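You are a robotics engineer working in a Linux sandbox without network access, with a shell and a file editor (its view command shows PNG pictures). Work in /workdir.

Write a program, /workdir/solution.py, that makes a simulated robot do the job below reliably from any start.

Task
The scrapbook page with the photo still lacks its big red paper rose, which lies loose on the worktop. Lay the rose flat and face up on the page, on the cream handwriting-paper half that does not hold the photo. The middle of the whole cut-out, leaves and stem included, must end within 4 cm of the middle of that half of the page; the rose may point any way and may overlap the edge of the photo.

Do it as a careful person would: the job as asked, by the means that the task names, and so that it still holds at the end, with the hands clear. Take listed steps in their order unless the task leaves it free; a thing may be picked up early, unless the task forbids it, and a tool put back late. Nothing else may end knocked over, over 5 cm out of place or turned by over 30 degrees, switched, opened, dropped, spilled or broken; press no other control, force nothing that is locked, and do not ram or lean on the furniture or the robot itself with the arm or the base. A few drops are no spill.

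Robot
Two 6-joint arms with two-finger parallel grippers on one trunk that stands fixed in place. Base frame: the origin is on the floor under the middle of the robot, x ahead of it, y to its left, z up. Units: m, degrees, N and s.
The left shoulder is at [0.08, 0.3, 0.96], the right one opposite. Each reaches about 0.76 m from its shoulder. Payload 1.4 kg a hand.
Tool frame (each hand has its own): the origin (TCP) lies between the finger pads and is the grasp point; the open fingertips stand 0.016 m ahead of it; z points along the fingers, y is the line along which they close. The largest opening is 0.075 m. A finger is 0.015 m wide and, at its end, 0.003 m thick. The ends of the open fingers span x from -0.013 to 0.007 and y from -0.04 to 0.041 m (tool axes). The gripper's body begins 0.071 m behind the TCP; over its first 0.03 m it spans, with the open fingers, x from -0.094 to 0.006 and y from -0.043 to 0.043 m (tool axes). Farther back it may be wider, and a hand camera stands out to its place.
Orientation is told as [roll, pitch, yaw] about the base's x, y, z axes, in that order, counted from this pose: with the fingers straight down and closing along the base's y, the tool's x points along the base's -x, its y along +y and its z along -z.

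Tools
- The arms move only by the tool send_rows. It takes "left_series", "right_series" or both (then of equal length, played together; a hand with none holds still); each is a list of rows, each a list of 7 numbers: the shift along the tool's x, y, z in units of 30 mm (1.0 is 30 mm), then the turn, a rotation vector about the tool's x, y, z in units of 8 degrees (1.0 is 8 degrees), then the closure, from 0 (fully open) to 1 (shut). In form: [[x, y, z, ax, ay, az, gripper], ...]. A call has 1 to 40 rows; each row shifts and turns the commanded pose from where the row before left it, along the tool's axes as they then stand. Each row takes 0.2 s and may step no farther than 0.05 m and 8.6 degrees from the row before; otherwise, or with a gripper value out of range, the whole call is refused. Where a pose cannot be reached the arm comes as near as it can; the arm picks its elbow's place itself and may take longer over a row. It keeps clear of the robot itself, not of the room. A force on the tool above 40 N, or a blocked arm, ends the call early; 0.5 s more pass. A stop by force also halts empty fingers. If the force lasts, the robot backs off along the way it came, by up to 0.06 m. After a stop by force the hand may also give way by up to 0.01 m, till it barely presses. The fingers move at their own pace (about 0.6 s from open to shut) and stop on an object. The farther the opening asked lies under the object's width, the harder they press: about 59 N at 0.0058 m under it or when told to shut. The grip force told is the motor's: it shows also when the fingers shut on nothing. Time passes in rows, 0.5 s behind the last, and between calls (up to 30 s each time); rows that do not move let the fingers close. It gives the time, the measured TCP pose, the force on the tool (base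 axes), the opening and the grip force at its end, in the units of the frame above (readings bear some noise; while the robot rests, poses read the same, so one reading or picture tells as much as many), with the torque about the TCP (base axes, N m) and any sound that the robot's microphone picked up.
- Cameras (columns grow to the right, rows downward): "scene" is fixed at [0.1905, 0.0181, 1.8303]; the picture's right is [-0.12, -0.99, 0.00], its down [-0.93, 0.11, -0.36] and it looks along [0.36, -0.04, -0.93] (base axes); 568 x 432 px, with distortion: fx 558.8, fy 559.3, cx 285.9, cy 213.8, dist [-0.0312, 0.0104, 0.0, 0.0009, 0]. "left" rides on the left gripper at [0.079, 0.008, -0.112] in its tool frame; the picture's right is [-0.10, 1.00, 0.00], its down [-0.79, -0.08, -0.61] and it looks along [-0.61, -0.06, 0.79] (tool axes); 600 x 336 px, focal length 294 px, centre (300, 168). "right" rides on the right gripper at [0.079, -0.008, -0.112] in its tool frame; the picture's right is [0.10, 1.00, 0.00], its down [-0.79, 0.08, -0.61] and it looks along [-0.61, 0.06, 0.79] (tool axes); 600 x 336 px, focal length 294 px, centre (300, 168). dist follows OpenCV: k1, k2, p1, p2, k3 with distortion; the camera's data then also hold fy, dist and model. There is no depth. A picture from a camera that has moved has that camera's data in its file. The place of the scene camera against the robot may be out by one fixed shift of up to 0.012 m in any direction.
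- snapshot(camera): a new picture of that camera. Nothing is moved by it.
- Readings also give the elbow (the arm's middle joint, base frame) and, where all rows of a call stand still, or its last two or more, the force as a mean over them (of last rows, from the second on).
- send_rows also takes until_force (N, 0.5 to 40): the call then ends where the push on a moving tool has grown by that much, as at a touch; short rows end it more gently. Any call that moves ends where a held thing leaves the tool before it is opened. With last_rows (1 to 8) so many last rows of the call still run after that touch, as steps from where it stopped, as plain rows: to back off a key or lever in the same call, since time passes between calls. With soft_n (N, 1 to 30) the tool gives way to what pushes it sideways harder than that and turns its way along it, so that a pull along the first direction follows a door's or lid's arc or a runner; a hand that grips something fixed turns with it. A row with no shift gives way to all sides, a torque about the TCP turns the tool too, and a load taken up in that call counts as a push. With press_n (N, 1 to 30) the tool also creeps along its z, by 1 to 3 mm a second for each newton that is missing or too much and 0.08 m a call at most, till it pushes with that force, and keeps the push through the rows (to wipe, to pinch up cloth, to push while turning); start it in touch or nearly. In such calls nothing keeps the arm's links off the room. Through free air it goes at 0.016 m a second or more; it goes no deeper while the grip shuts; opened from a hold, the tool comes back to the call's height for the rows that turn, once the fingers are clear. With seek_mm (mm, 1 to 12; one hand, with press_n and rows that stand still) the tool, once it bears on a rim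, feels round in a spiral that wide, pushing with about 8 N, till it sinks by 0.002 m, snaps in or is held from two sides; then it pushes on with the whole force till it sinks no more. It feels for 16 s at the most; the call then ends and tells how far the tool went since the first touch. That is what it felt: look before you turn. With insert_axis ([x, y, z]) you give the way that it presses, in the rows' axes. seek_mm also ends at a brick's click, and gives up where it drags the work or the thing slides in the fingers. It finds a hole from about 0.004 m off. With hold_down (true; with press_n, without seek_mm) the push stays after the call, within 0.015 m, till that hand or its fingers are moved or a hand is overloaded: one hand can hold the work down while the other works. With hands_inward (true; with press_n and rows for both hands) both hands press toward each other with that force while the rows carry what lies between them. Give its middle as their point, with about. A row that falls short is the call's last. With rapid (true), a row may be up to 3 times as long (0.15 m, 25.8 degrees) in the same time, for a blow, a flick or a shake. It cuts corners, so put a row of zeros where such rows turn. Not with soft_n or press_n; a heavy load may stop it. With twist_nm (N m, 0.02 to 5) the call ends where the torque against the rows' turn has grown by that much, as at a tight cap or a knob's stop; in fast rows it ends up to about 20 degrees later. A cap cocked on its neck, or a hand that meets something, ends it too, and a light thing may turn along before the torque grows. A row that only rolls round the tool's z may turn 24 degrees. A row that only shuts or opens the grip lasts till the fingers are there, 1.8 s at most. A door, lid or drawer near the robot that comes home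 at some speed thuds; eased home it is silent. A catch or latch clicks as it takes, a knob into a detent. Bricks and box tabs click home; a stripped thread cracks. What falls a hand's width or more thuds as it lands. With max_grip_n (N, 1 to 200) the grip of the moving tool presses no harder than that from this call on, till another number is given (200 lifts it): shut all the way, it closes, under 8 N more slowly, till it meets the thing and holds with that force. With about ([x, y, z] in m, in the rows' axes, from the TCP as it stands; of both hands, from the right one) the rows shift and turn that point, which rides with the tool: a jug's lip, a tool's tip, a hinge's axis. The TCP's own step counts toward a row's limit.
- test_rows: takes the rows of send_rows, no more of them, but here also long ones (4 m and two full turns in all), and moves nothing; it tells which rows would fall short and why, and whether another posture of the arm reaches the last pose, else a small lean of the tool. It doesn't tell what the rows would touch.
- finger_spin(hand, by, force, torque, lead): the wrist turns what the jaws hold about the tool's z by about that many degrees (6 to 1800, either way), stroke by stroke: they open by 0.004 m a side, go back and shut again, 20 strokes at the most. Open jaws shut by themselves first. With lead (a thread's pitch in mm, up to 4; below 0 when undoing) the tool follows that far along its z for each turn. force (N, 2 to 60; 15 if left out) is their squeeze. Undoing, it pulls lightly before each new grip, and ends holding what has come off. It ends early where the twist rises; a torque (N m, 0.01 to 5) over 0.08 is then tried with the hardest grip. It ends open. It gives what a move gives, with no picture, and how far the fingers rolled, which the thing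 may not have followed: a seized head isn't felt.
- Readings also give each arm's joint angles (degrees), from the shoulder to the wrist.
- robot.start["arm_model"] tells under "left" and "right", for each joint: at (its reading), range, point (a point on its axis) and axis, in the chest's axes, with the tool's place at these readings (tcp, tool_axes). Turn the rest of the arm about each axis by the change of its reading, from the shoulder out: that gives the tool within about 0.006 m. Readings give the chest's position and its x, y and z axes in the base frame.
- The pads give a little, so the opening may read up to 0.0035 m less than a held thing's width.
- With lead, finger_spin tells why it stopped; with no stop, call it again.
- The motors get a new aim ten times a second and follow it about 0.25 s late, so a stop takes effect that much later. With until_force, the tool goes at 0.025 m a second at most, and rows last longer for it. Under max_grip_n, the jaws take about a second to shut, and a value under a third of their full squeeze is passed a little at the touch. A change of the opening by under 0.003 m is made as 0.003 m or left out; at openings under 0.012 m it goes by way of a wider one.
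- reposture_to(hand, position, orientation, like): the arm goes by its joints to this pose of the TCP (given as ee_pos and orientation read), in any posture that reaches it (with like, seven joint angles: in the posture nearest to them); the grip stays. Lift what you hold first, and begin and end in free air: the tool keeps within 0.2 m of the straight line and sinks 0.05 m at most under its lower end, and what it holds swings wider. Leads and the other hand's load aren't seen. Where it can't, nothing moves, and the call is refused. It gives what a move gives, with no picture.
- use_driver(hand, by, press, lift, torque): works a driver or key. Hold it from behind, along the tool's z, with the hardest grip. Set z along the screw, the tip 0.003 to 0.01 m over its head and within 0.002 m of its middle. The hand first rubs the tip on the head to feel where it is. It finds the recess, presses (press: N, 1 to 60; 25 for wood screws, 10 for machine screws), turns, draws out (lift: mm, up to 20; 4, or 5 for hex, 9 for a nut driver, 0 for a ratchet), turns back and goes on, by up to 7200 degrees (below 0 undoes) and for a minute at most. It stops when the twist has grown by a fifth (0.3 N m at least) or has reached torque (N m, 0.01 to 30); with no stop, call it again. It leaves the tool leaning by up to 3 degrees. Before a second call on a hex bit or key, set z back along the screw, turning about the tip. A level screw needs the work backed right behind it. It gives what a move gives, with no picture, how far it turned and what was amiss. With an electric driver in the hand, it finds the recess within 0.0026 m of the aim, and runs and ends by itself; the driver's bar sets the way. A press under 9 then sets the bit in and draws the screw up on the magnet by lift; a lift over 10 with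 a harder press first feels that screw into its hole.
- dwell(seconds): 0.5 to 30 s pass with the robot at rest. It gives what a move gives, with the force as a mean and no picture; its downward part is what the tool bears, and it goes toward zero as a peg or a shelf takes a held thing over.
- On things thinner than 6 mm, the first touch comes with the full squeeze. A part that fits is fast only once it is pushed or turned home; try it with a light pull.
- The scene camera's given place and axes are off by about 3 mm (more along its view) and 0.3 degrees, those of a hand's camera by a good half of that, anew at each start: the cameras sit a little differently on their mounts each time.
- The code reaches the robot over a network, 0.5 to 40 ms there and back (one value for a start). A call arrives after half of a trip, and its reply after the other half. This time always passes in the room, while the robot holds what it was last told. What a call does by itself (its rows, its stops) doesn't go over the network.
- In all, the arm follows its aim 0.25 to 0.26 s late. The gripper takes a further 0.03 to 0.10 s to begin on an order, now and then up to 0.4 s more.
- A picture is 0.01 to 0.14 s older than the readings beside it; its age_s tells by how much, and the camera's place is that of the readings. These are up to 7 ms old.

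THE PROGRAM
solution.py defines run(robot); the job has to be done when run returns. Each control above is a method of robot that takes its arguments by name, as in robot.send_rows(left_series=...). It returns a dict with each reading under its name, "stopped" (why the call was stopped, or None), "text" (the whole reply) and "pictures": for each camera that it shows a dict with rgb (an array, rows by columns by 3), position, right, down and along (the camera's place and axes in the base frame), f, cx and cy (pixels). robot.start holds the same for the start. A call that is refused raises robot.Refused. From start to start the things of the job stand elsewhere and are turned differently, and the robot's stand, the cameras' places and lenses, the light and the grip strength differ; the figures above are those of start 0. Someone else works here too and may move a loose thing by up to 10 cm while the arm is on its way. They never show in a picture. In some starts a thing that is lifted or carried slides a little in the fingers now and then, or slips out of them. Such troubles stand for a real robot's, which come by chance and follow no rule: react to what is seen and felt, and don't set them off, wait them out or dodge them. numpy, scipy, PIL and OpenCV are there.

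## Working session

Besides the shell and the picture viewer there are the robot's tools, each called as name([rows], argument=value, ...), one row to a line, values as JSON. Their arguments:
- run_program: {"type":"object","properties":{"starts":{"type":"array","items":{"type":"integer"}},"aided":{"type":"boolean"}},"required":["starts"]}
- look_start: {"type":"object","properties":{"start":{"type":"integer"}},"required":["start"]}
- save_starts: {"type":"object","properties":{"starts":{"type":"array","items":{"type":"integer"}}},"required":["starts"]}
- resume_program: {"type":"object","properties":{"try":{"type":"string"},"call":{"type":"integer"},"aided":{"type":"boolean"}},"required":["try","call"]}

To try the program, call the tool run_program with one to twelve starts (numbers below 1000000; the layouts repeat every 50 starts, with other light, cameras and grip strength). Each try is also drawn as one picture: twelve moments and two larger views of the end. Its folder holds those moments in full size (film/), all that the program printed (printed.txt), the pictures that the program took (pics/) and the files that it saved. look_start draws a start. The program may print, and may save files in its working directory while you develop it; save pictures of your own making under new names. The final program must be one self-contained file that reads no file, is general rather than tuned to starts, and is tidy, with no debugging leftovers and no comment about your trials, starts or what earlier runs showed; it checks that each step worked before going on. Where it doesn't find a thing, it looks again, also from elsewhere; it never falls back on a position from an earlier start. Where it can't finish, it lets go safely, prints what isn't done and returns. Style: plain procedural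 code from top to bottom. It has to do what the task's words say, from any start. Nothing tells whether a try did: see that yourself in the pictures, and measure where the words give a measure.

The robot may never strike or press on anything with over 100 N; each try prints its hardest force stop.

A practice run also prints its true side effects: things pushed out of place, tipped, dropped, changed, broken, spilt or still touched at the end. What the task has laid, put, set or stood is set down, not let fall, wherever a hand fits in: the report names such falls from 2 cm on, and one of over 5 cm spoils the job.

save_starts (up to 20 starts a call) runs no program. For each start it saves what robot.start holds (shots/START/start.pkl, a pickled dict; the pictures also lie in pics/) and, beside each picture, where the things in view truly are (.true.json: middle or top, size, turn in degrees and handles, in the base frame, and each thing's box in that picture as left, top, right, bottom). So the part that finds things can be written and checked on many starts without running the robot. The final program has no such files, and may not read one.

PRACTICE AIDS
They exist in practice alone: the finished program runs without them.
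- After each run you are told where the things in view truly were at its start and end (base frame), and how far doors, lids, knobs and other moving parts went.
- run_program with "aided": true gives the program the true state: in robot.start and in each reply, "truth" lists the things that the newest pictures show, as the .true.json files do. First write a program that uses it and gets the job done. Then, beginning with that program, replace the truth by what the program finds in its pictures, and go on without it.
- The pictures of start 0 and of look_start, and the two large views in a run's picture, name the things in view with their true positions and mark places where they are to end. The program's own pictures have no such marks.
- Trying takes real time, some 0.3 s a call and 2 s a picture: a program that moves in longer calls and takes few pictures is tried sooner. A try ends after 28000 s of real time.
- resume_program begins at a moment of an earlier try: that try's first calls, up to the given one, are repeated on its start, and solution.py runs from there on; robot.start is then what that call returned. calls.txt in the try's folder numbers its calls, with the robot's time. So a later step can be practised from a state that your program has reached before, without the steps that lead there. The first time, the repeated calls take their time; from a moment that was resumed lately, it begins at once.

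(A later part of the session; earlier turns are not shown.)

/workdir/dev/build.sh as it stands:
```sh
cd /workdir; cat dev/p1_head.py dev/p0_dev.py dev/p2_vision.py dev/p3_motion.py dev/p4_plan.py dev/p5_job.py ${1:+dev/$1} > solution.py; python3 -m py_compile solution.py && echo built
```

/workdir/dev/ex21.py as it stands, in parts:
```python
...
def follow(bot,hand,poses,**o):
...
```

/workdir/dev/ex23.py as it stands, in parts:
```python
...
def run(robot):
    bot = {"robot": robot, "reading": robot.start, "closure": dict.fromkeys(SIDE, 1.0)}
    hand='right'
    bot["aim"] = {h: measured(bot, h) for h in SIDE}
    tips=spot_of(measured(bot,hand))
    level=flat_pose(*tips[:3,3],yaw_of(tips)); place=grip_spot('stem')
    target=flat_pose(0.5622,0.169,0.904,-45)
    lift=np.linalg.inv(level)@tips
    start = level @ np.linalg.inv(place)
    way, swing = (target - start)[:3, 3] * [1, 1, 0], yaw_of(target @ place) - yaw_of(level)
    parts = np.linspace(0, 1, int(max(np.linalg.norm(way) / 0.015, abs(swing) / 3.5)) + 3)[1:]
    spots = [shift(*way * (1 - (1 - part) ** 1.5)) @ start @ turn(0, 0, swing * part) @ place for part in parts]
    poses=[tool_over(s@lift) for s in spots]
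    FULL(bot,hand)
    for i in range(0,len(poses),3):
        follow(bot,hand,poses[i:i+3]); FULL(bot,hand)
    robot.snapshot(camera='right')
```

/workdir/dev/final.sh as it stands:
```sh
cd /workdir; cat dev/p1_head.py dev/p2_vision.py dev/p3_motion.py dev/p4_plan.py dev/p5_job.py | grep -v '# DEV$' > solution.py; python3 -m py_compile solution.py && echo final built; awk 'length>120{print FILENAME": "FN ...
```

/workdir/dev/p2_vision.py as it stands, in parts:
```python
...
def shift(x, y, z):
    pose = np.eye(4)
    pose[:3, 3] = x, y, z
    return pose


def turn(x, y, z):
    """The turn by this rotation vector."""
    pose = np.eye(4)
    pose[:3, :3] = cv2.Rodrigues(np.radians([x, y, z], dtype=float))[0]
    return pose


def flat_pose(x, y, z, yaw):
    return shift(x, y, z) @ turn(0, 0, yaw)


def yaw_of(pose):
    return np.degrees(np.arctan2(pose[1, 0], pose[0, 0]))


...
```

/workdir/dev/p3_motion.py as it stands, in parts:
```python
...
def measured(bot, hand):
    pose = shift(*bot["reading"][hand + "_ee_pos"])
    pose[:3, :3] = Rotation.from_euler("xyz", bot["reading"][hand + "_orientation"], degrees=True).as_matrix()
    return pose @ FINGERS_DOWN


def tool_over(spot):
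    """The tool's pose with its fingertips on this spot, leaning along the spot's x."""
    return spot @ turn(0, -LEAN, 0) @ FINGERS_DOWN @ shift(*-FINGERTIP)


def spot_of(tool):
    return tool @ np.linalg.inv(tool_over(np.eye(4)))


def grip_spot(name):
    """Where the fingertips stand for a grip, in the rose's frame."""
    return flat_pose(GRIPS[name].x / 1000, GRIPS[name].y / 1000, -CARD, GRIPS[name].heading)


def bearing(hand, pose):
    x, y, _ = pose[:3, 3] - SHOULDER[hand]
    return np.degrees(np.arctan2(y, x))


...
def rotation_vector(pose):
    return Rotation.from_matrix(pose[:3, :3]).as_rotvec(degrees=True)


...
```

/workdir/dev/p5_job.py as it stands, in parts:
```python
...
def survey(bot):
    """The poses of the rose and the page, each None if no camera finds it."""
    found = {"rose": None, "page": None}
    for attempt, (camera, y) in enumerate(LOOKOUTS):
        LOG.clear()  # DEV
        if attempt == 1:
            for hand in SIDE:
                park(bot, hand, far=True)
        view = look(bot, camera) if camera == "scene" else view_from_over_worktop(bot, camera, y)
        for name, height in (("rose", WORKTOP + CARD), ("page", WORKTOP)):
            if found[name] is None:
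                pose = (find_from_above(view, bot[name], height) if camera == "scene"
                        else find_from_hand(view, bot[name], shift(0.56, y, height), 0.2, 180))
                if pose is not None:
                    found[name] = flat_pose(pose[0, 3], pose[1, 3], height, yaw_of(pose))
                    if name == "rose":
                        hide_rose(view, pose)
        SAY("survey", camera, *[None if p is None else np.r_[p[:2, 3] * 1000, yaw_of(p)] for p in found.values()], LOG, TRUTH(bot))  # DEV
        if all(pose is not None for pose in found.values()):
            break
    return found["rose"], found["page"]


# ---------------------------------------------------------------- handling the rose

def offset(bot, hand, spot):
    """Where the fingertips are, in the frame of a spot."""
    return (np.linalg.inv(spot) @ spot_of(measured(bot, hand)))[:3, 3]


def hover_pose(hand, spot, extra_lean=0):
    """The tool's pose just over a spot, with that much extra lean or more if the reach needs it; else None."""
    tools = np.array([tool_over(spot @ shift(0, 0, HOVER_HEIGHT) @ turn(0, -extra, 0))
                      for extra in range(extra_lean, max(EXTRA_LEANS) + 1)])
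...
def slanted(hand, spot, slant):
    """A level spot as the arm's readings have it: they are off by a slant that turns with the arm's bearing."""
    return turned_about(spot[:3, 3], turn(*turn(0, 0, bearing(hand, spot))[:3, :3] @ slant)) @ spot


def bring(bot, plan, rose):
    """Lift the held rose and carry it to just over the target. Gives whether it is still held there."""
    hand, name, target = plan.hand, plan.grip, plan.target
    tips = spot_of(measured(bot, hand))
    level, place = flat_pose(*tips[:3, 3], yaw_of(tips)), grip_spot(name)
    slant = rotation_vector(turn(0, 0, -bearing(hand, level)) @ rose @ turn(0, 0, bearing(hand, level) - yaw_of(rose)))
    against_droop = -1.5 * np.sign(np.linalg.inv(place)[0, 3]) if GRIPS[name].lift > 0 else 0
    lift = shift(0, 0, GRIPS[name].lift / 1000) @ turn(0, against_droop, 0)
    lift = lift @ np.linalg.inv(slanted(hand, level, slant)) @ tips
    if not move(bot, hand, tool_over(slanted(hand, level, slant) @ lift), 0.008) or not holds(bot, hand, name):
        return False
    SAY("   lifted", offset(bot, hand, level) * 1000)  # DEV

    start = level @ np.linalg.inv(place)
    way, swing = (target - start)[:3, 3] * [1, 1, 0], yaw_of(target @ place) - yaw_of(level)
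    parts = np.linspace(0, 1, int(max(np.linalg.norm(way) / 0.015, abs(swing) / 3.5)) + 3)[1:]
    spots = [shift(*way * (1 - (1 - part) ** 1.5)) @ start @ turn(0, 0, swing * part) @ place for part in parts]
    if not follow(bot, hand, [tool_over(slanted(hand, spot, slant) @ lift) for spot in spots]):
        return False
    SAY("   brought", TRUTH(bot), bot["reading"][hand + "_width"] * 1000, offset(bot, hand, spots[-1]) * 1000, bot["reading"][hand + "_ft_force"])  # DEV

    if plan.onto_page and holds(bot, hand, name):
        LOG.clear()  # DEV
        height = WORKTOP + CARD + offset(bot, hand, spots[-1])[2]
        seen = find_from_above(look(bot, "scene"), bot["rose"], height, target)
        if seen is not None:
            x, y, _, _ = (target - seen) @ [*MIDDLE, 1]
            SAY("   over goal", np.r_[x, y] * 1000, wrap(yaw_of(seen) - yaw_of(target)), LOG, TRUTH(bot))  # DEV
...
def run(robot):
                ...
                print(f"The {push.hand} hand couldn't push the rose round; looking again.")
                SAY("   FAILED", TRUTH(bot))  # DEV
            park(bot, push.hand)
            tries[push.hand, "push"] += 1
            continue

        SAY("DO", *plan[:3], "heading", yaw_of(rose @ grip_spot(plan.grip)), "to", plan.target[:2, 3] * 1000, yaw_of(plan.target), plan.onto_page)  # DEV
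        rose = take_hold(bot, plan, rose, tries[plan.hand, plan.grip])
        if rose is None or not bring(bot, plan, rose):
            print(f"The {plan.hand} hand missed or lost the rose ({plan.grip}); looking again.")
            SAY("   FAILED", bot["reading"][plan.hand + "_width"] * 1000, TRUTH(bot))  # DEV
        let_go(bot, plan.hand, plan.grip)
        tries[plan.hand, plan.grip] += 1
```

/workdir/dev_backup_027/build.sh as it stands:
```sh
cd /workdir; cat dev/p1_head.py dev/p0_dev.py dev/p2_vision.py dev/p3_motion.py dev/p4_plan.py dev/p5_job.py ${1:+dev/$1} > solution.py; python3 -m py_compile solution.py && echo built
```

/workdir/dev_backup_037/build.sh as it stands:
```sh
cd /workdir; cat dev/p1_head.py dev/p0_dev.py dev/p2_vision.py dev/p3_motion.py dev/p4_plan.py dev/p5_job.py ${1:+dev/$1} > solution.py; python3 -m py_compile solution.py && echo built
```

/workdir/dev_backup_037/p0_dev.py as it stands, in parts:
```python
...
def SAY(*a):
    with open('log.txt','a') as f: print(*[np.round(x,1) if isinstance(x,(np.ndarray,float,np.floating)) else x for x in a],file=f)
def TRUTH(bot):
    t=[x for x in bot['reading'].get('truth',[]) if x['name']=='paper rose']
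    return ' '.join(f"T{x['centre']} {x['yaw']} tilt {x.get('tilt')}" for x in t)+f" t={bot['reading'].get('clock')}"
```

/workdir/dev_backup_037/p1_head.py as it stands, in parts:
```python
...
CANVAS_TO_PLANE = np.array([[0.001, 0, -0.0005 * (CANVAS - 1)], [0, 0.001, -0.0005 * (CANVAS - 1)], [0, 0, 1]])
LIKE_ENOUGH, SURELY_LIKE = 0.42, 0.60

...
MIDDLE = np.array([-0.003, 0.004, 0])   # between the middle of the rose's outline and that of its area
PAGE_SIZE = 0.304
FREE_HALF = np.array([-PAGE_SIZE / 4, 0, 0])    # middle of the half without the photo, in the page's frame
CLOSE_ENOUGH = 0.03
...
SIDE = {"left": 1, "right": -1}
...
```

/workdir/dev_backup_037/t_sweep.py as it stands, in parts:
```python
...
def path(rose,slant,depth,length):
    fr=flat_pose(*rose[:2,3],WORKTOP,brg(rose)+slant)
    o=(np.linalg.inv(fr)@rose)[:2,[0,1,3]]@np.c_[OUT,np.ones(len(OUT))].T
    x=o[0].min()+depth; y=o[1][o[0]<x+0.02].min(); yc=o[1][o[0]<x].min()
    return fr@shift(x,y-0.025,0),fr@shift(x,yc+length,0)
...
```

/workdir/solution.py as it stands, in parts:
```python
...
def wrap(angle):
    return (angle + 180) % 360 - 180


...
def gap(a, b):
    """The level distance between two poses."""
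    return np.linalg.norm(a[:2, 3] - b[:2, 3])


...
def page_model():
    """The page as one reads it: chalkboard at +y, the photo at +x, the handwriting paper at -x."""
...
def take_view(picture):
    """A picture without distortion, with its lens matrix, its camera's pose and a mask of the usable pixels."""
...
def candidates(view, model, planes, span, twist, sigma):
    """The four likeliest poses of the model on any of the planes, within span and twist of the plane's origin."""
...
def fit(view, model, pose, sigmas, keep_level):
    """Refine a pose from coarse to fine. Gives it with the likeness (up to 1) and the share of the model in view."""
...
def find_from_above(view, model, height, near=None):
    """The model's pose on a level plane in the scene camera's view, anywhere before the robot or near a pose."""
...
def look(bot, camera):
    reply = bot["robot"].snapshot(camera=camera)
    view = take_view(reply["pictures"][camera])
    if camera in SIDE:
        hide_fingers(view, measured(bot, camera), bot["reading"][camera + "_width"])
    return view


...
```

```bash
cd /workdir; sed -e 's/    lift=np.linalg.inv(level)@tips/    lift=shift(0,0,0.08)@np.linalg.inv(level)@tips; move(bot,hand,tool_over(level@lift),0.02)/' -e 's/    robot.snapshot(camera=.right.)/    poses=poses[::-1]\n    for i in range(0,len(poses),4):\n        follow(bot,hand,poses[i:i+4]); FULL(bot,hand)\n    robot.snapshot(camera="right")/' dev/ex23.py > dev/ex24.py; sh dev/build.sh ex24.py
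```

```text
built
```

resume_program(try="runs/051_start49", call=52, aided=true)

```text
start 49: the program ran to its end; ended at 91 s after 43 calls; force stops 0; side effects: rose was dropped, not set down; paper rose was let fall 5 cm into its place; picture: runs/056_start49/film.png
truly, at the start (base frame, m): paper rose middle [0.53, -0.209, 0.903], turned 17.0 degrees; scrapbook page middle [0.57, 0.1, 0.9], turned -90.0 degrees; park photo middle [0.522, 0.058, 0.901], turned -90.0 degrees; foam square middle [0.683, 0.369, 0.901], turned -90.0 degrees; foam square middle [0.683, 0.381, 0.901], turned -90.0 degrees; foam square middle [0.683, 0.393, 0.901], turned -90.0 degrees; foam square middle [0.695, 0.331, 0.901], turned -90.0 degrees; foam square middle [0.683, 0.406, 0.901], turned -90.0 degrees; foam square middle [0.695, 0.344, 0.901], turned -90.0 degrees; top right drawer unit drawer middle [0.627, -0.5, 0.779], slid to 0.0 (shut 0.0, open 0.475); foam square middle [0.695, 0.356, 0.901], turned -90.0 degrees; top middle drawer unit drawer middle [0.627, 0.1, 0.779], slid to 0.0 (shut 0.0, open 0.475); foam square middle [0.695, 0.369, 0.901], turned -90.0 degrees; foam square middle [0.695, 0.381, 0.901], turned -90.0 degrees; foam square middle [0.695, 0.393, 0.901], turned -90.0 degrees; foam square middle [0.708, 0.307, 0.901], turned -90.0 degrees
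truly, at the end (base frame, m): paper rose middle [0.588, -0.304, 0.903], turned -63.0 degrees; scrapbook page middle [0.57, 0.1, 0.9], turned -90.0 degrees; foam square middle [0.683, 0.406, 0.901], turned -90.0 degrees; foam square middle [0.683, 0.393, 0.901], turned -90.0 degrees; foam square middle [0.683, 0.381, 0.901], turned -90.0 degrees; foam square middle [0.695, 0.406, 0.901], turned -90.0 degrees; park photo middle [0.522, 0.058, 0.901], turned -90.0 degrees; foam square middle [0.683, 0.369, 0.901], turned -90.0 degrees; foam square middle [0.695, 0.393, 0.901], turned -90.0 degrees; foam square middle [0.695, 0.381, 0.901], turned -90.0 degrees; foam square middle [0.708, 0.406, 0.901], turned -90.0 degrees; foam square middle [0.695, 0.369, 0.901], turned -90.0 degrees; foam square middle [0.708, 0.393, 0.901], turned -90.0 degrees; foam square middle [0.695, 0.356, 0.901], turned -90.0 degrees; foam square middle [0.708, 0.381, 0.901], turned -90.0 degrees; foam square middle [0.695, 0.344, 0.901], turned -90.0 degrees
truly, parts that move: top right drawer unit drawer slides from 0 (shut) to 475 (open) mm: 0 at the start, 0 to 0 on the way, 0 at the end; top middle drawer unit drawer slides from 0 (shut) to 475 (open) mm: 0 at the start, 0 to 0 on the way, 0 at the end
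A move ended early: stopped in row 5 (right hand): the held thing left the tool; the commanded pose is now the measured one
```

```bash
cd /workdir; sh dev/final.sh; sed -E 's/ +/ /g' runs/056_start49/log.txt; python3 -c "
from PIL import Image
import glob
fs=['runs/053_start49/pics/065_right.png','runs/054_start49/pics/068_right.png']+sorted(glob.glob('runs/055_start49/pics/*right.png'))[-1:]+sorted(glob.glob('runs/056_start49/pics/*right.png'))[-1:]
W=Image.new('RGB',(1200,672))
for i,f in enumerate(fs): W.paste(Image.open(f).convert('RGB'),((i%2)*600,(i//2)*336))
W.save('/tmp/a.png')"
```

```text
final built
!!! stopped stopped in row 5 (right hand): the held thing left the tool; the commanded pose is now the measured one [] [-8.8, 8.5, 0.0, 94.5, 42.7, 64.6, -35.8] 5
 TR None tip [ 482.3 -313.5 993.3] w 0.0 rose ([0.588, -0.304, 0.903], -63.0, 0, [0.9, 0.905]) page ([0.57, 0.1, 0.9], -90.0)
 TR None tip [ 480. -257.4 993.2] w 0.0 rose ([0.588, -0.304, 0.903], -63.0, 0, [0.9, 0.905]) page ([0.57, 0.1, 0.9], -90.0)
 TR None tip [ 474.3 -201.3 993.6] w 0.0 rose ([0.588, -0.304, 0.903], -63.0, 0, [0.9, 0.905]) page ([0.57, 0.1, 0.9], -90.0)
 TR None tip [ 465.9 -152. 993.9] w 0.0 rose ([0.588, -0.304, 0.903], -63.0, 0, [0.9, 0.905]) page ([0.57, 0.1, 0.9], -90.0)
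 TR None tip [ 464.2 -103.1 993.2] w 0.0 rose ([0.588, -0.304, 0.903], -63.0, 0, [0.9, 0.905]) page ([0.57, 0.1, 0.9], -90.0)
 TR None tip [464.8 -58.3 996.4] w 0.0 rose ([0.588, -0.304, 0.903], -63.0, 0, [0.9, 0.905]) page ([0.57, 0.1, 0.9], -90.0)
 TR None tip [462.7 -16.2 997.6] w 0.0 rose ([0.588, -0.304, 0.903], -63.0, 0, [0.9, 0.905]) page ([0.57, 0.1, 0.9], -90.0)
 TR None tip [459.9 19.9 997.7] w 0.0 rose ([0.588, -0.304, 0.903], -63.0, 0, [0.9, 0.905]) page ([0.57, 0.1, 0.9], -90.0)
 TR None tip [460.1 52.4 999.2] w 0.0 rose ([0.588, -0.304, 0.903], -63.0, 0, [0.9, 0.905]) page ([0.57, 0.1, 0.9], -90.0)
 TR None tip [459.3 79. 997.6] w 0.0 rose ([0.588, -0.304, 0.903], -63.0, 0, [0.9, 0.905]) page ([0.57, 0.1, 0.9], -90.0)
 TR None tip [460. 97.8 999. ] w 0.0 rose ([0.588, -0.304, 0.903], -63.0, 0, [0.9, 0.905]) page ([0.57, 0.1, 0.9], -90.0)
 TR None tip [460.9 107.8 998.8] w 0.0 rose ([0.588, -0.304, 0.903], -63.0, 0, [0.9, 0.905]) page ([0.57, 0.1, 0.9], -90.0)
 TR None tip [457.8 100.7 983.5] w 0.0 rose ([0.588, -0.304, 0.903], -63.0, 0, [0.9, 0.905]) page ([0.57, 0.1, 0.9], -90.0)
 TR None tip [457.9 73.8 988. ] w 0.0 rose ([0.588, -0.304, 0.903], -63.0, 0, [0.9, 0.905]) page ([0.57, 0.1, 0.9], -90.0)
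 TR None tip [458.5 34.4 988.2] w 0.0 rose ([0.588, -0.304, 0.903], -63.0, 0, [0.9, 0.905]) page ([0.57, 0.1, 0.9], -90.0)
 TR None tip [462.4 -14. 990.6] w 0.0 rose ([0.588, -0.304, 0.903], -63.0, 0, [0.9, 0.905]) page ([0.57, 0.1, 0.9], -90.0)
 TR None tip [466. -69.1 990.1] w 0.0 rose ([0.588, -0.304, 0.903], -63.0, 0, [0.9, 0.905]) page ([0.57, 0.1, 0.9], -90.0)
 TR None tip [ 471.2 -131. 991.4] w 0.0 rose ([0.588, -0.304, 0.903], -63.0, 0, [0.9, 0.905]) page ([0.57, 0.1, 0.9], -90.0)
 TR None tip [ 477.6 -200.7 993.4] w 0.0 rose ([0.588, -0.304, 0.903], -63.0, 0, [0.9, 0.905]) page ([0.57, 0.1, 0.9], -90.0)
 TR None tip [ 478.3 -274.7 992.3] w 0.0 rose ([0.588, -0.304, 0.903], -63.0, 0, [0.9, 0.905]) page ([0.57, 0.1, 0.9], -90.0)
 TR None tip [ 480.2 -294.5 996.8] w 0.0 rose ([0.588, -0.304, 0.903], -63.0, 0, [0.9, 0.905]) page ([0.57, 0.1, 0.9], -90.0)
```

View /tmp/a.png

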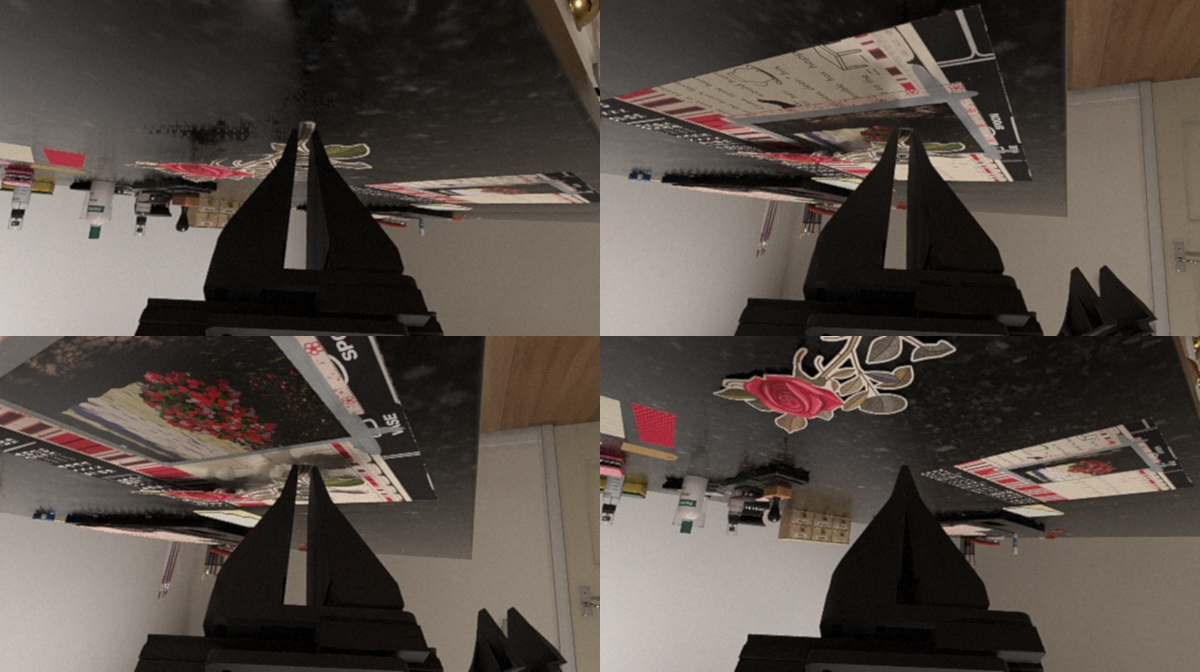

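```bash
cd /workdir; cat > dev/ex25.py <<'EOF'
def FULL(bot,hand):
    r=bot['robot'].snapshot(camera='scene')
    t={x['name']:x for x in r.get('truth',[])}
    ro,pg=t.get('paper rose'),t.get('scrapbook page')
    tip=spot_of(measured(bot,hand))
    SAY('   TR','tip',tip[:3,3]*1000,'w',bot['reading'][hand+'_width']*1000,'rose',ro and (ro['centre'],ro['yaw'],ro['tilt'],ro['foot_top_z']),'page',pg and (pg['centre'],pg['yaw']))
def run(robot):
    bot = {"robot": robot, "reading": robot.start, "closure": dict.fromkeys(SIDE, 1.0)}
    hand='right'
    bot["aim"] = {h: measured(bot, h) for h in SIDE}
    tips=spot_of(measured(bot,hand))
    level=flat_pose(*tips[:3,3],yaw_of(tips)); place=grip_spot('stem')
    rose=turn(-2.9,-1.1,0)@flat_pose(0,0,0,-66)
    slant = rotation_vector(turn(0, 0, -bearing(hand, level)) @ rose @ turn(0, 0, bearing(hand, level) - yaw_of(rose)))
    target=flat_pose(0.5622,0.169,0.904,-45)
    lift=np.linalg.inv(slanted(hand,level,slant))@tips
    start = level @ np.linalg.inv(place)
    way, swing = (target - start)[:3, 3] * [1, 1, 0], yaw_of(target @ place) - yaw_of(level)
    parts = np.linspace(0, 1, int(max(np.linalg.norm(way) / 0.015, abs(swing) / 3.5)) + 3)[1:]
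    spots = [shift(*way * (1 - (1 - part) ** 1.5)) @ start @ turn(0, 0, swing * part) @ place for part in parts]
    poses=[tool_over(slanted(hand,s,slant)@lift) for s in spots]
    K=0
    for k in CUTS:
        follow(bot,hand,poses[K:k]); K=k; FULL(bot,hand)
        robot.snapshot(camera='right')
CUTS=(14,40)
EOF
sh dev/build.sh ex25.py
```

```text
built
```

resume_program(try="runs/051_start49", call=52, aided=true)

```text
start 49: the program ran to its end; ended at 72 s after 6 calls; force stops 0; side effects: rose is still touched; rose doesn't lie flat; picture: runs/057_start49/film.png
truly, at the start (base frame, m): paper rose middle [0.53, -0.209, 0.903], turned 17.0 degrees; scrapbook page middle [0.57, 0.1, 0.9], turned -90.0 degrees; park photo middle [0.522, 0.058, 0.901], turned -90.0 degrees; foam square middle [0.683, 0.369, 0.901], turned -90.0 degrees; foam square middle [0.683, 0.381, 0.901], turned -90.0 degrees; foam square middle [0.683, 0.393, 0.901], turned -90.0 degrees; foam square middle [0.695, 0.331, 0.901], turned -90.0 degrees; foam square middle [0.683, 0.406, 0.901], turned -90.0 degrees; foam square middle [0.695, 0.344, 0.901], turned -90.0 degrees; top right drawer unit drawer middle [0.627, -0.5, 0.779], slid to 0.0 (shut 0.0, open 0.475); foam square middle [0.695, 0.356, 0.901], turned -90.0 degrees; top middle drawer unit drawer middle [0.627, 0.1, 0.779], slid to 0.0 (shut 0.0, open 0.475); foam square middle [0.695, 0.369, 0.901], turned -90.0 degrees; foam square middle [0.695, 0.381, 0.901], turned -90.0 degrees; foam square middle [0.695, 0.393, 0.901], turned -90.0 degrees; foam square middle [0.708, 0.307, 0.901], turned -90.0 degrees
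truly, at the end (base frame, m): paper rose middle [0.568, 0.156, 0.912], turned -44.0 degrees; scrapbook page middle [0.57, 0.1, 0.9], turned -90.0 degrees; park photo middle [0.522, 0.058, 0.901], turned -90.0 degrees; foam square middle [0.708, 0.307, 0.901], turned -90.0 degrees; foam square middle [0.72, 0.294, 0.901], turned -90.0 degrees; foam square middle [0.695, 0.331, 0.901], turned -90.0 degrees; foam square middle [0.708, 0.319, 0.901], turned -90.0 degrees; foam square middle [0.72, 0.307, 0.901], turned -90.0 degrees; foam square middle [0.732, 0.294, 0.901], turned -90.0 degrees; foam square middle [0.708, 0.331, 0.901], turned -90.0 degrees; foam square middle [0.695, 0.344, 0.901], turned -90.0 degrees; foam square middle [0.72, 0.319, 0.901], turned -90.0 degrees; foam square middle [0.732, 0.307, 0.901], turned -90.0 degrees; foam square middle [0.745, 0.294, 0.901], turned -90.0 degrees; foam square middle [0.708, 0.344, 0.901], turned -90.0 degrees; foam square middle [0.72, 0.331, 0.901], turned -90.0 degrees
truly, parts that move: top right drawer unit drawer slides from 0 (shut) to 475 (open) mm: 0 at the start, 0 to 0 on the way, 0 at the end; top middle drawer unit drawer slides from 0 (shut) to 475 (open) mm: 0 at the start, 0 to 0 on the way, 0 at the end; second middle drawer unit drawer slides from 0 (shut) to 475 (open) mm: 0 at the start, 0 to 0 on the way, 0 at the end
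```

```bash
cd /workdir; sh dev/final.sh; sed -E 's/ +/ /g' runs/057_start49/log.txt; ls runs/054_start49/film
```

```text
final built
 TR tip [463.2 -75.4 920. ] w 6.8 rose ([0.573, -0.043, 0.912], -55.0, 7, [0.891, 0.934]) page ([0.57, 0.1, 0.9], -90.0)
 TR tip [462.3 105.5 925.9] w 6.8 rose ([0.568, 0.156, 0.912], -44.0, 7, [0.889, 0.934]) page ([0.57, 0.1, 0.9], -90.0)
00_62s.png
01_62s.png
02_71s.png
03_71s.png
04_71s.png
05_71s.png
06_71s.png
07_71s.png
08_71s.png
09_71s.png
10_71s.png
11_71s.png
```

```bash
cd /workdir; export OMP_NUM_THREADS=1 OPENBLAS_NUM_THREADS=1; nproc; cat > dev/t_watch.py <<'EOF'
import sys,glob,json,time,numpy as np,cv2
sys.path.insert(0,'/workdir')
cv2.setNumThreads(1)
import solution as S
from PIL import Image
from multiprocessing import Pool
PM=S.page_model()
def load(f):
    d=json.load(open(f[:-4]+'.json')); d['rgb']=np.array(Image.open(f).convert('RGB')); return S.take_view(d)
def one(d):
    fs=sorted(glob.glob(d+'/pics/*_scene.png'))[1:]
    if len(fs)<2: return []
    p=S.find_from_above(load(fs[0]),PM,0.9)
    if p is None: return []
    p=S.flat_pose(p[0,3],p[1,3],0.9,S.yaw_of(p)); out=[]
    for f in fs[1:]:
        v=load(f); t=time.process_time()
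        s=S.find_from_above(v,PM,0.9,p); t=time.process_time()-t
        l=S.fit(v,PM,p if s is None else s,(0.8,),True)[1]
        out.append((f,None if s is None else round(1000*S.gap(s,p),1),None if s is None else round(S.wrap(S.yaw_of(s)-S.yaw_of(p)),1),round(l,2),round(t,2)))
    return out
if __name__=='__main__':
    ds=[d for pat in sys.argv[1:] for d in sorted(glob.glob('runs/'+pat+'*'))]
    R=[r for o in Pool(4).map(one,ds) for r in o]
    print(len(R),'likeness pct',np.percentile([r[3] for r in R],[0,5,25,50]),'time',np.percentile([r[4] for r in R],[50,100]))
    for r in R:
        if r[1] is None or r[1]>3 or abs(r[2])>1.5 or r[3]<0.45: print(r)
EOF
cat runs/051_start49/pics/065_scene.json | head -c 600; echo; python3 dev/t_watch.py 050 051 052 055 057
```

```text
1
{"position": [0.4996, -0.226, 1.8703], "right": [0.9498, 0.3129, 0.0], "down": [0.3073, -0.9328, -0.1882], "along": [-0.0589, 0.1788, -0.9821], "f": 428.9, "cx": 285.9, "cy": 213.8, "fy": 429.3, "dist": [-0.0312, 0.0104, 0.0, 0.0009, 0], "model": "radial", "age_s": 0.05}
84 likeness pct [0.44 0.46 0.49 0.53] time [0.835 0.92 ]
('runs/050_start72/pics/066_scene.png', np.float64(0.3), np.float64(0.0), 0.44, 0.91)
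('runs/050_start81/pics/106_scene.png', np.float64(0.3), np.float64(0.0), 0.44, 0.85)
('runs/051_start43/pics/029_scene.png', np.float64(0.3), np.float64(-0.1), 0.44, 0.87)
('runs/051_start43/pics/049_scene.png', np.float64(4.9), np.float64(0.8), 0.5, 0.87)
('runs/051_start44/pics/117_scene.png', np.float64(3.5), np.float64(-0.2), 0.5, 0.86)
('runs/051_start48/pics/122_scene.png', np.float64(5.5), np.float64(-0.2), 0.52, 0.84)
('runs/051_start49/pics/065_scene.png', np.float64(93.2), np.float64(-2.6), 0.49, 0.86)
('runs/051_start49/pics/081_scene.png', np.float64(94.4), np.float64(-2.7), 0.52, 0.85)
('runs/051_start49/pics/102_scene.png', np.float64(92.5), np.float64(-2.3), 0.53, 0.86)
('runs/051_start49/pics/121_scene.png', np.float64(87.4), np.float64(-1.4), 0.52, 0.85)
```

```bash
cd /workdir; mkdir -p keep; cp solution.py keep/solution_v1.py; cp dev/p5_job.py keep/p5_v1.py; cp dev/p1_head.py keep/p1_v1.py; python3 - <<'EOF'
p='dev/p5_job.py'; s=open(p).read()

s=s.replace('''    return found["rose"], found["page"]

''','''    return found["rose"], found["page"]


def track_page(bot, page):
    """The page's pose near this one, though arm and rose hide part of it; the same pose if too little of it shows."""
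    view = look(bot, "scene")
    guesses = page, candidates(view, bot["page"], [page], 0.06, 12, 0.6)[0]
    fits = [fit(view, bot["page"], guess, (1.2, 0.8), True) for guess in guesses]
    seen, likeness, _ = max(fits, key=lambda entry: entry[1])
    SAY("   watch", gap(seen, page) * 1000, wrap(yaw_of(seen) - yaw_of(page)), round(likeness, 2), TRUTH(bot))  # DEV
    return seen if likeness > FAINTLY_LIKE else page

''',1)

s=s.replace('''def bring(bot, plan, rose):
    """Lift the held rose and carry it to just over the target. Gives whether it is still held there."""
''','''def cross_page(bot, hand, tools, page):
    """Move through these poses in short legs. Gives False if a leg fails or the page moves.

    A rose that sags in the fingers can catch on the page and drag it along.
    """
    page = track_page(bot, page)
    for first in range(0, len(tools), 2):
        if not follow(bot, hand, tools[first:first + 2]):
            return False
        seen = track_page(bot, page)
        if gap(seen, page) > PAGE_SLACK or abs(wrap(yaw_of(seen) - yaw_of(page))) > PAGE_TWIST:
            print("The page has begun to move; setting the rose down.")
            SAY("!!! page moved")  # DEV
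            return False
    return True


def bring(bot, plan, rose, page):
    """Lift the held rose and carry it to just over the target. Gives whether it is still held there."""
''',1)

old=s[s.index('    parts = np.linspace(0, 1, int(max('):s.index('    SAY("   brought"')]
new='''    parts = np.linspace(0, 1, int(np.linalg.norm(way) / 0.012 + abs(swing) / 4) + 3)[1:]
    poses = [shift(*way * (1 - (1 - part) ** 1.5)) @ start @ turn(0, 0, swing * part) for part in parts]
    tools = [tool_over(slanted(hand, pose @ place, slant) @ lift) for pose in poses]
    near_page = [np.abs(np.linalg.inv(page) @ pose)[:2, 3].max() < PAGE_SIZE / 2 + ROSE_RADIUS for pose in poses]
    clear = (near_page + [True]).index(True)
    if not follow(bot, hand, tools[:clear]) or (any(near_page) and not cross_page(bot, hand, tools[clear:], page)):
        return False
'''
s=s.replace(old,new,1)
s=s.replace('spots[-1]','poses[-1] @ place')
s=s.replace('not bring(bot, plan, rose):','not bring(bot, plan, rose, page):')
s=s.replace('hand missed or lost the rose ({plan.grip}); looking again.',"hand didn't get the rose there ({plan.grip}); looking again.")
open(p,'w').write(s)

p='dev/p1_head.py'; s=open(p).read()
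s=s.replace('LIKE_ENOUGH, SURELY_LIKE = 0.42, 0.60','FAINTLY_LIKE, LIKE_ENOUGH, SURELY_LIKE = 0.30, 0.42, 0.60')
s=s.replace('PAGE_SIZE = 0.304\n','ROSE_RADIUS = 0.135\nPAGE_SIZE = 0.304\nPAGE_SLACK, PAGE_TWIST = 0.006, 3       # a page that shifts or turns by more during a carry is being dragged\n')
open(p,'w').write(s)
EOF
sh dev/final.sh; diff keep/solution_v1.py solution.py
cat > dev/ex26.py <<'EOF'
_cross=cross_page
N=[0]
def cross_page(bot,hand,tools,page):
    N[0]+=1
    if N[0]==1:
        # provoke a drag: far end pitched down into the surface
        tools=[tool_over(spot_of(t)@shift(0,0,-0.012)@turn(0,7,0)) for t in tools]
    return _cross(bot,hand,tools,page)
EOF
sh dev/build.sh ex26.py
```

```text
final built
37c37
< LIKE_ENOUGH, SURELY_LIKE = 0.42, 0.60
---
> FAINTLY_LIKE, LIKE_ENOUGH, SURELY_LIKE = 0.30, 0.42, 0.60
64a65
> ROSE_RADIUS = 0.135
65a67
> PAGE_SLACK, PAGE_TWIST = 0.006, 3       # a page that shifts or turns by more during a carry is being dragged
576a579,587
> def track_page(bot, page):
>     """The page's pose near this one, though arm and rose hide part of it; the same pose if too little of it shows."""
>     view = look(bot, "scene")
>     guesses = page, candidates(view, bot["page"], [page], 0.06, 12, 0.6)[0]
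>     fits = [fit(view, bot["page"], guess, (1.2, 0.8), True) for guess in guesses]
>     seen, likeness, _ = max(fits, key=lambda entry: entry[1])
>     return seen if likeness > FAINTLY_LIKE else page
> 
> 
655c666,682
< def bring(bot, plan, rose):
---
> def cross_page(bot, hand, tools, page):
>     """Move through these poses in short legs. Gives False if a leg fails or the page moves.
> 
>     A rose that sags in the fingers can catch on the page and drag it along.
>     """
>     page = track_page(bot, page)
>     for first in range(0, len(tools), 2):
>         if not follow(bot, hand, tools[first:first + 2]):
>             return False
>         seen = track_page(bot, page)
>         if gap(seen, page) > PAGE_SLACK or abs(wrap(yaw_of(seen) - yaw_of(page))) > PAGE_TWIST:
>             print("The page has begun to move; setting the rose down.")
>             return False
>     return True
> 
> 
> def bring(bot, plan, rose, page):
669,671c696,701
<     parts = np.linspace(0, 1, int(max(np.linalg.norm(way) / 0.015, abs(swing) / 3.5)) + 3)[1:]
<     spots = [shift(*way * (1 - (1 - part) ** 1.5)) @ start @ turn(0, 0, swing * part) @ place for part in parts]
<     if not follow(bot, hand, [tool_over(slanted(hand, spot, slant) @ lift) for spot in spots]):
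---
>     parts = np.linspace(0, 1, int(np.linalg.norm(way) / 0.012 + abs(swing) / 4) + 3)[1:]
>     poses = [shift(*way * (1 - (1 - part) ** 1.5)) @ start @ turn(0, 0, swing * part) for part in parts]
>     tools = [tool_over(slanted(hand, pose @ place, slant) @ lift) for pose in poses]
>     near_page = [np.abs(np.linalg.inv(page) @ pose)[:2, 3].max() < PAGE_SIZE / 2 + ROSE_RADIUS for pose in poses]
>     clear = (near_page + [True]).index(True)
>     if not follow(bot, hand, tools[:clear]) or (any(near_page) and not cross_page(bot, hand, tools[clear:], page)):
675c705
<         height = WORKTOP + CARD + offset(bot, hand, spots[-1])[2]
---
>         height = WORKTOP + CARD + offset(bot, hand, poses[-1] @ place)[2]
745,746c775,776
<         if rose is None or not bring(bot, plan, rose):
<             print(f"The {plan.hand} hand missed or lost the rose ({plan.grip}); looking again.")
---
>         if rose is None or not bring(bot, plan, rose, page):
>             print(f"The {plan.hand} hand didn't get the rose there ({plan.grip}); looking again.")
built
```

run_program(starts=[49,0,43], aided=true)

```text
start 49: the program ran to its end; ended at 106 s after 107 calls; force stops 0; side effects: none; picture: runs/058_start49/film.png
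truly, at the start (base frame, m): paper rose middle [0.53, -0.209, 0.903], turned 17.0 degrees; scrapbook page middle [0.57, 0.1, 0.9], turned -90.0 degrees; park photo middle [0.522, 0.058, 0.901], turned -90.0 degrees; foam square middle [0.683, 0.369, 0.901], turned -90.0 degrees; foam square middle [0.683, 0.381, 0.901], turned -90.0 degrees; foam square middle [0.683, 0.393, 0.901], turned -90.0 degrees; foam square middle [0.695, 0.331, 0.901], turned -90.0 degrees; foam square middle [0.683, 0.406, 0.901], turned -90.0 degrees; foam square middle [0.695, 0.344, 0.901], turned -90.0 degrees; top right drawer unit drawer middle [0.627, -0.5, 0.779], slid to 0.0 (shut 0.0, open 0.475); foam square middle [0.695, 0.356, 0.901], turned -90.0 degrees; top middle drawer unit drawer middle [0.627, 0.1, 0.779], slid to 0.0 (shut 0.0, open 0.475); foam square middle [0.695, 0.369, 0.901], turned -90.0 degrees; foam square middle [0.695, 0.381, 0.901], turned -90.0 degrees; foam square middle [0.695, 0.393, 0.901], turned -90.0 degrees; foam square middle [0.708, 0.307, 0.901], turned -90.0 degrees
truly, at the end (base frame, m): paper rose middle [0.567, 0.177, 0.903], turned -44.0 degrees; scrapbook page middle [0.568, 0.101, 0.9], turned -90.0 degrees; top right drawer unit drawer middle [0.627, -0.5, 0.779], slid to 0.0 (shut 0.0, open 0.475); foam square middle [0.683, 0.406, 0.901], turned -90.0 degrees; foam square middle [0.683, 0.393, 0.901], turned -90.0 degrees; foam square middle [0.683, 0.381, 0.901], turned -90.0 degrees; foam square middle [0.695, 0.406, 0.901], turned -90.0 degrees; foam square middle [0.683, 0.369, 0.901], turned -90.0 degrees; foam square middle [0.695, 0.393, 0.901], turned -90.0 degrees; foam square middle [0.695, 0.381, 0.901], turned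 -90.0 degrees; foam square middle [0.708, 0.406, 0.901], turned -90.0 degrees; foam square middle [0.695, 0.369, 0.901], turned -90.0 degrees; foam square middle [0.708, 0.393, 0.901], turned -90.0 degrees; foam square middle [0.695, 0.356, 0.901], turned -90.0 degrees; foam square middle [0.708, 0.381, 0.901], turned -90.0 degrees; foam square middle [0.695, 0.344, 0.901], turned -90.0 degrees
truly, parts that move: top right drawer unit drawer slides from 0 (shut) to 475 (open) mm: 0 at the start, 0 to 0 on the way, 0 at the end; top middle drawer unit drawer slides from 0 (shut) to 475 (open) mm: 0 at the start, 0 to 0 on the way, 0 at the end; second middle drawer unit drawer slides from 0 (shut) to 475 (open) mm: 0 at the start, 0 to 0 on the way, 0 at the end
Done: the rose lies 4 mm from the middle of the page's free half.

start 0: the program ran to its end; ended at 68 s after 78 calls; force stops 0; side effects: none; picture: runs/058_start0/film.png
truly, at the start (base frame, m): paper rose middle [0.621, -0.231, 0.903], turned -83.0 degrees; scrapbook page middle [0.57, 0.1, 0.9], turned -90.0 degrees; park photo middle [0.522, 0.058, 0.901], turned -90.0 degrees; foam square middle [0.683, 0.369, 0.901], turned -90.0 degrees; foam square middle [0.683, 0.381, 0.901], turned -90.0 degrees; foam square middle [0.683, 0.393, 0.901], turned -90.0 degrees; foam square middle [0.695, 0.331, 0.901], turned -90.0 degrees; foam square middle [0.683, 0.406, 0.901], turned -90.0 degrees; foam square middle [0.695, 0.344, 0.901], turned -90.0 degrees; top middle drawer unit drawer middle [0.627, 0.1, 0.779], slid to 0.0 (shut 0.0, open 0.475); foam square middle [0.695, 0.356, 0.901], turned -90.0 degrees; top right drawer unit drawer middle [0.627, -0.5, 0.779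], slid to 0.0 (shut 0.0, open 0.475); foam square middle [0.695, 0.369, 0.901], turned -90.0 degrees; foam square middle [0.695, 0.381, 0.901], turned -90.0 degrees; foam square middle [0.695, 0.393, 0.901], turned -90.0 degrees; foam square middle [0.708, 0.307, 0.901], turned -90.0 degrees
truly, at the end (base frame, m): paper rose middle [0.569, 0.175, 0.903], turned -47.0 degrees; scrapbook page middle [0.567, 0.097, 0.9], turned -90.0 degrees; foam square middle [0.683, 0.406, 0.901], turned -90.0 degrees; foam square middle [0.683, 0.393, 0.901], turned -90.0 degrees; top right drawer unit drawer middle [0.627, -0.5, 0.779], slid to 0.0 (shut 0.0, open 0.475); foam square middle [0.683, 0.381, 0.901], turned -90.0 degrees; foam square middle [0.695, 0.406, 0.901], turned -90.0 degrees; foam square middle [0.683, 0.369, 0.901], turned -90.0 degrees; foam square middle [0.695, 0.393, 0.901], turned -90.0 degrees; foam square middle [0.695, 0.381, 0.901], turned -90.0 degrees; foam square middle [0.708, 0.406, 0.901], turned -90.0 degrees; foam square middle [0.695, 0.369, 0.901], turned -90.0 degrees; foam square middle [0.708, 0.393, 0.901], turned -90.0 degrees; foam square middle [0.695, 0.356, 0.901], turned -90.0 degrees; foam square middle [0.708, 0.381, 0.901], turned -90.0 degrees; foam square middle [0.695, 0.344, 0.901], turned -90.0 degrees
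truly, parts that move: top middle drawer unit drawer slides from 0 (shut) to 475 (open) mm: 0 at the start, 0 to 0 on the way, 0 at the end; top right drawer unit drawer slides from 0 (shut) to 475 (open) mm: 0 at the start, 0 to 0 on the way, 0 at the end; second middle drawer unit drawer slides from 0 (shut) to 475 (open) mm: 0 at the start, 0 to 0 on the way, 0 at the end
Done: the rose lies 8 mm from the middle of the page's free half.

start 43: the program ran to its end; ended at 82 s after 99 calls; force stops 0; side effects: none; picture: runs/058_start43/film.png
truly, at the start (base frame, m): paper rose middle [0.513, -0.298, 0.903], turned -142.0 degrees; scrapbook page middle [0.52, 0.05, 0.9], turned -90.0 degrees; park photo middle [0.472, 0.008, 0.901], turned -90.0 degrees; top right drawer unit drawer middle [0.577, -0.55, 0.779], slid to 0.0 (shut 0.0, open 0.475); foam square middle [0.633, 0.319, 0.901], turned -90.0 degrees; foam square middle [0.633, 0.331, 0.901], turned -90.0 degrees; foam square middle [0.633, 0.343, 0.901], turned -90.0 degrees; foam square middle [0.645, 0.281, 0.901], turned -90.0 degrees; foam square middle [0.645, 0.294, 0.901], turned -90.0 degrees; foam square middle [0.633, 0.356, 0.901], turned -90.0 degrees; foam square middle [0.645, 0.306, 0.901], turned -90.0 degrees; foam square middle [0.645, 0.319, 0.901], turned -90.0 degrees; foam square middle [0.645, 0.331, 0.901], turned -90.0 degrees; top middle drawer unit drawer middle [0.577, 0.05, 0.779], slid to 0.0 (shut 0.0, open 0.475); foam square middle [0.658, 0.257, 0.901], turned -90.0 degrees; foam square middle [0.645, 0.343, 0.901], turned -90.0 degrees
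truly, at the end (base frame, m): paper rose middle [0.526, 0.115, 0.903], turned -44.0 degrees; scrapbook page middle [0.52, 0.044, 0.9], turned -89.0 degrees; top right drawer unit drawer middle [0.577, -0.55, 0.779], slid to 0.0 (shut 0.0, open 0.475); foam square middle [0.633, 0.356, 0.901], turned -90.0 degrees; foam square middle [0.633, 0.343, 0.901], turned -90.0 degrees; foam square middle [0.645, 0.356, 0.901], turned -90.0 degrees; foam square middle [0.633, 0.331, 0.901], turned -90.0 degrees; top left drawer unit drawer middle [0.577, 0.65, 0.779], slid to 0.0 (shut 0.0, open 0.475); foam square middle [0.645, 0.343, 0.901], turned -90.0 degrees; foam square middle [0.633, 0.319, 0.901], turned -90.0 degrees; foam square middle [0.658, 0.356, 0.901], turned -90.0 degrees; foam square middle [0.645, 0.331, 0.901], turned -90.0 degrees; foam square middle [0.658, 0.343, 0.901], turned -90.0 degrees; foam square middle [0.645, 0.319, 0.901], turned -90.0 degrees; foam square middle [0.67, 0.356, 0.901], turned -90.0 degrees; foam square middle [0.658, 0.331, 0.901], turned -90.0 degrees
truly, parts that move: top right drawer unit drawer slides from 0 (shut) to 475 (open) mm: 0 at the start, 0 to 0 on the way, 0 at the end; top middle drawer unit drawer slides from 0 (shut) to 475 (open) mm: 0 at the start, 0 to 0 on the way, 0 at the end; top left drawer unit drawer slides from 0 (shut) to 475 (open) mm: 0 at the start, 0 to 0 on the way, 0 at the end; second middle drawer unit drawer slides from 0 (shut) to 475 (open) mm: 0 at the start, 0 to 0 on the way, 0 at the end
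Done: the rose lies 7 mm from the middle of the page's free half.
```

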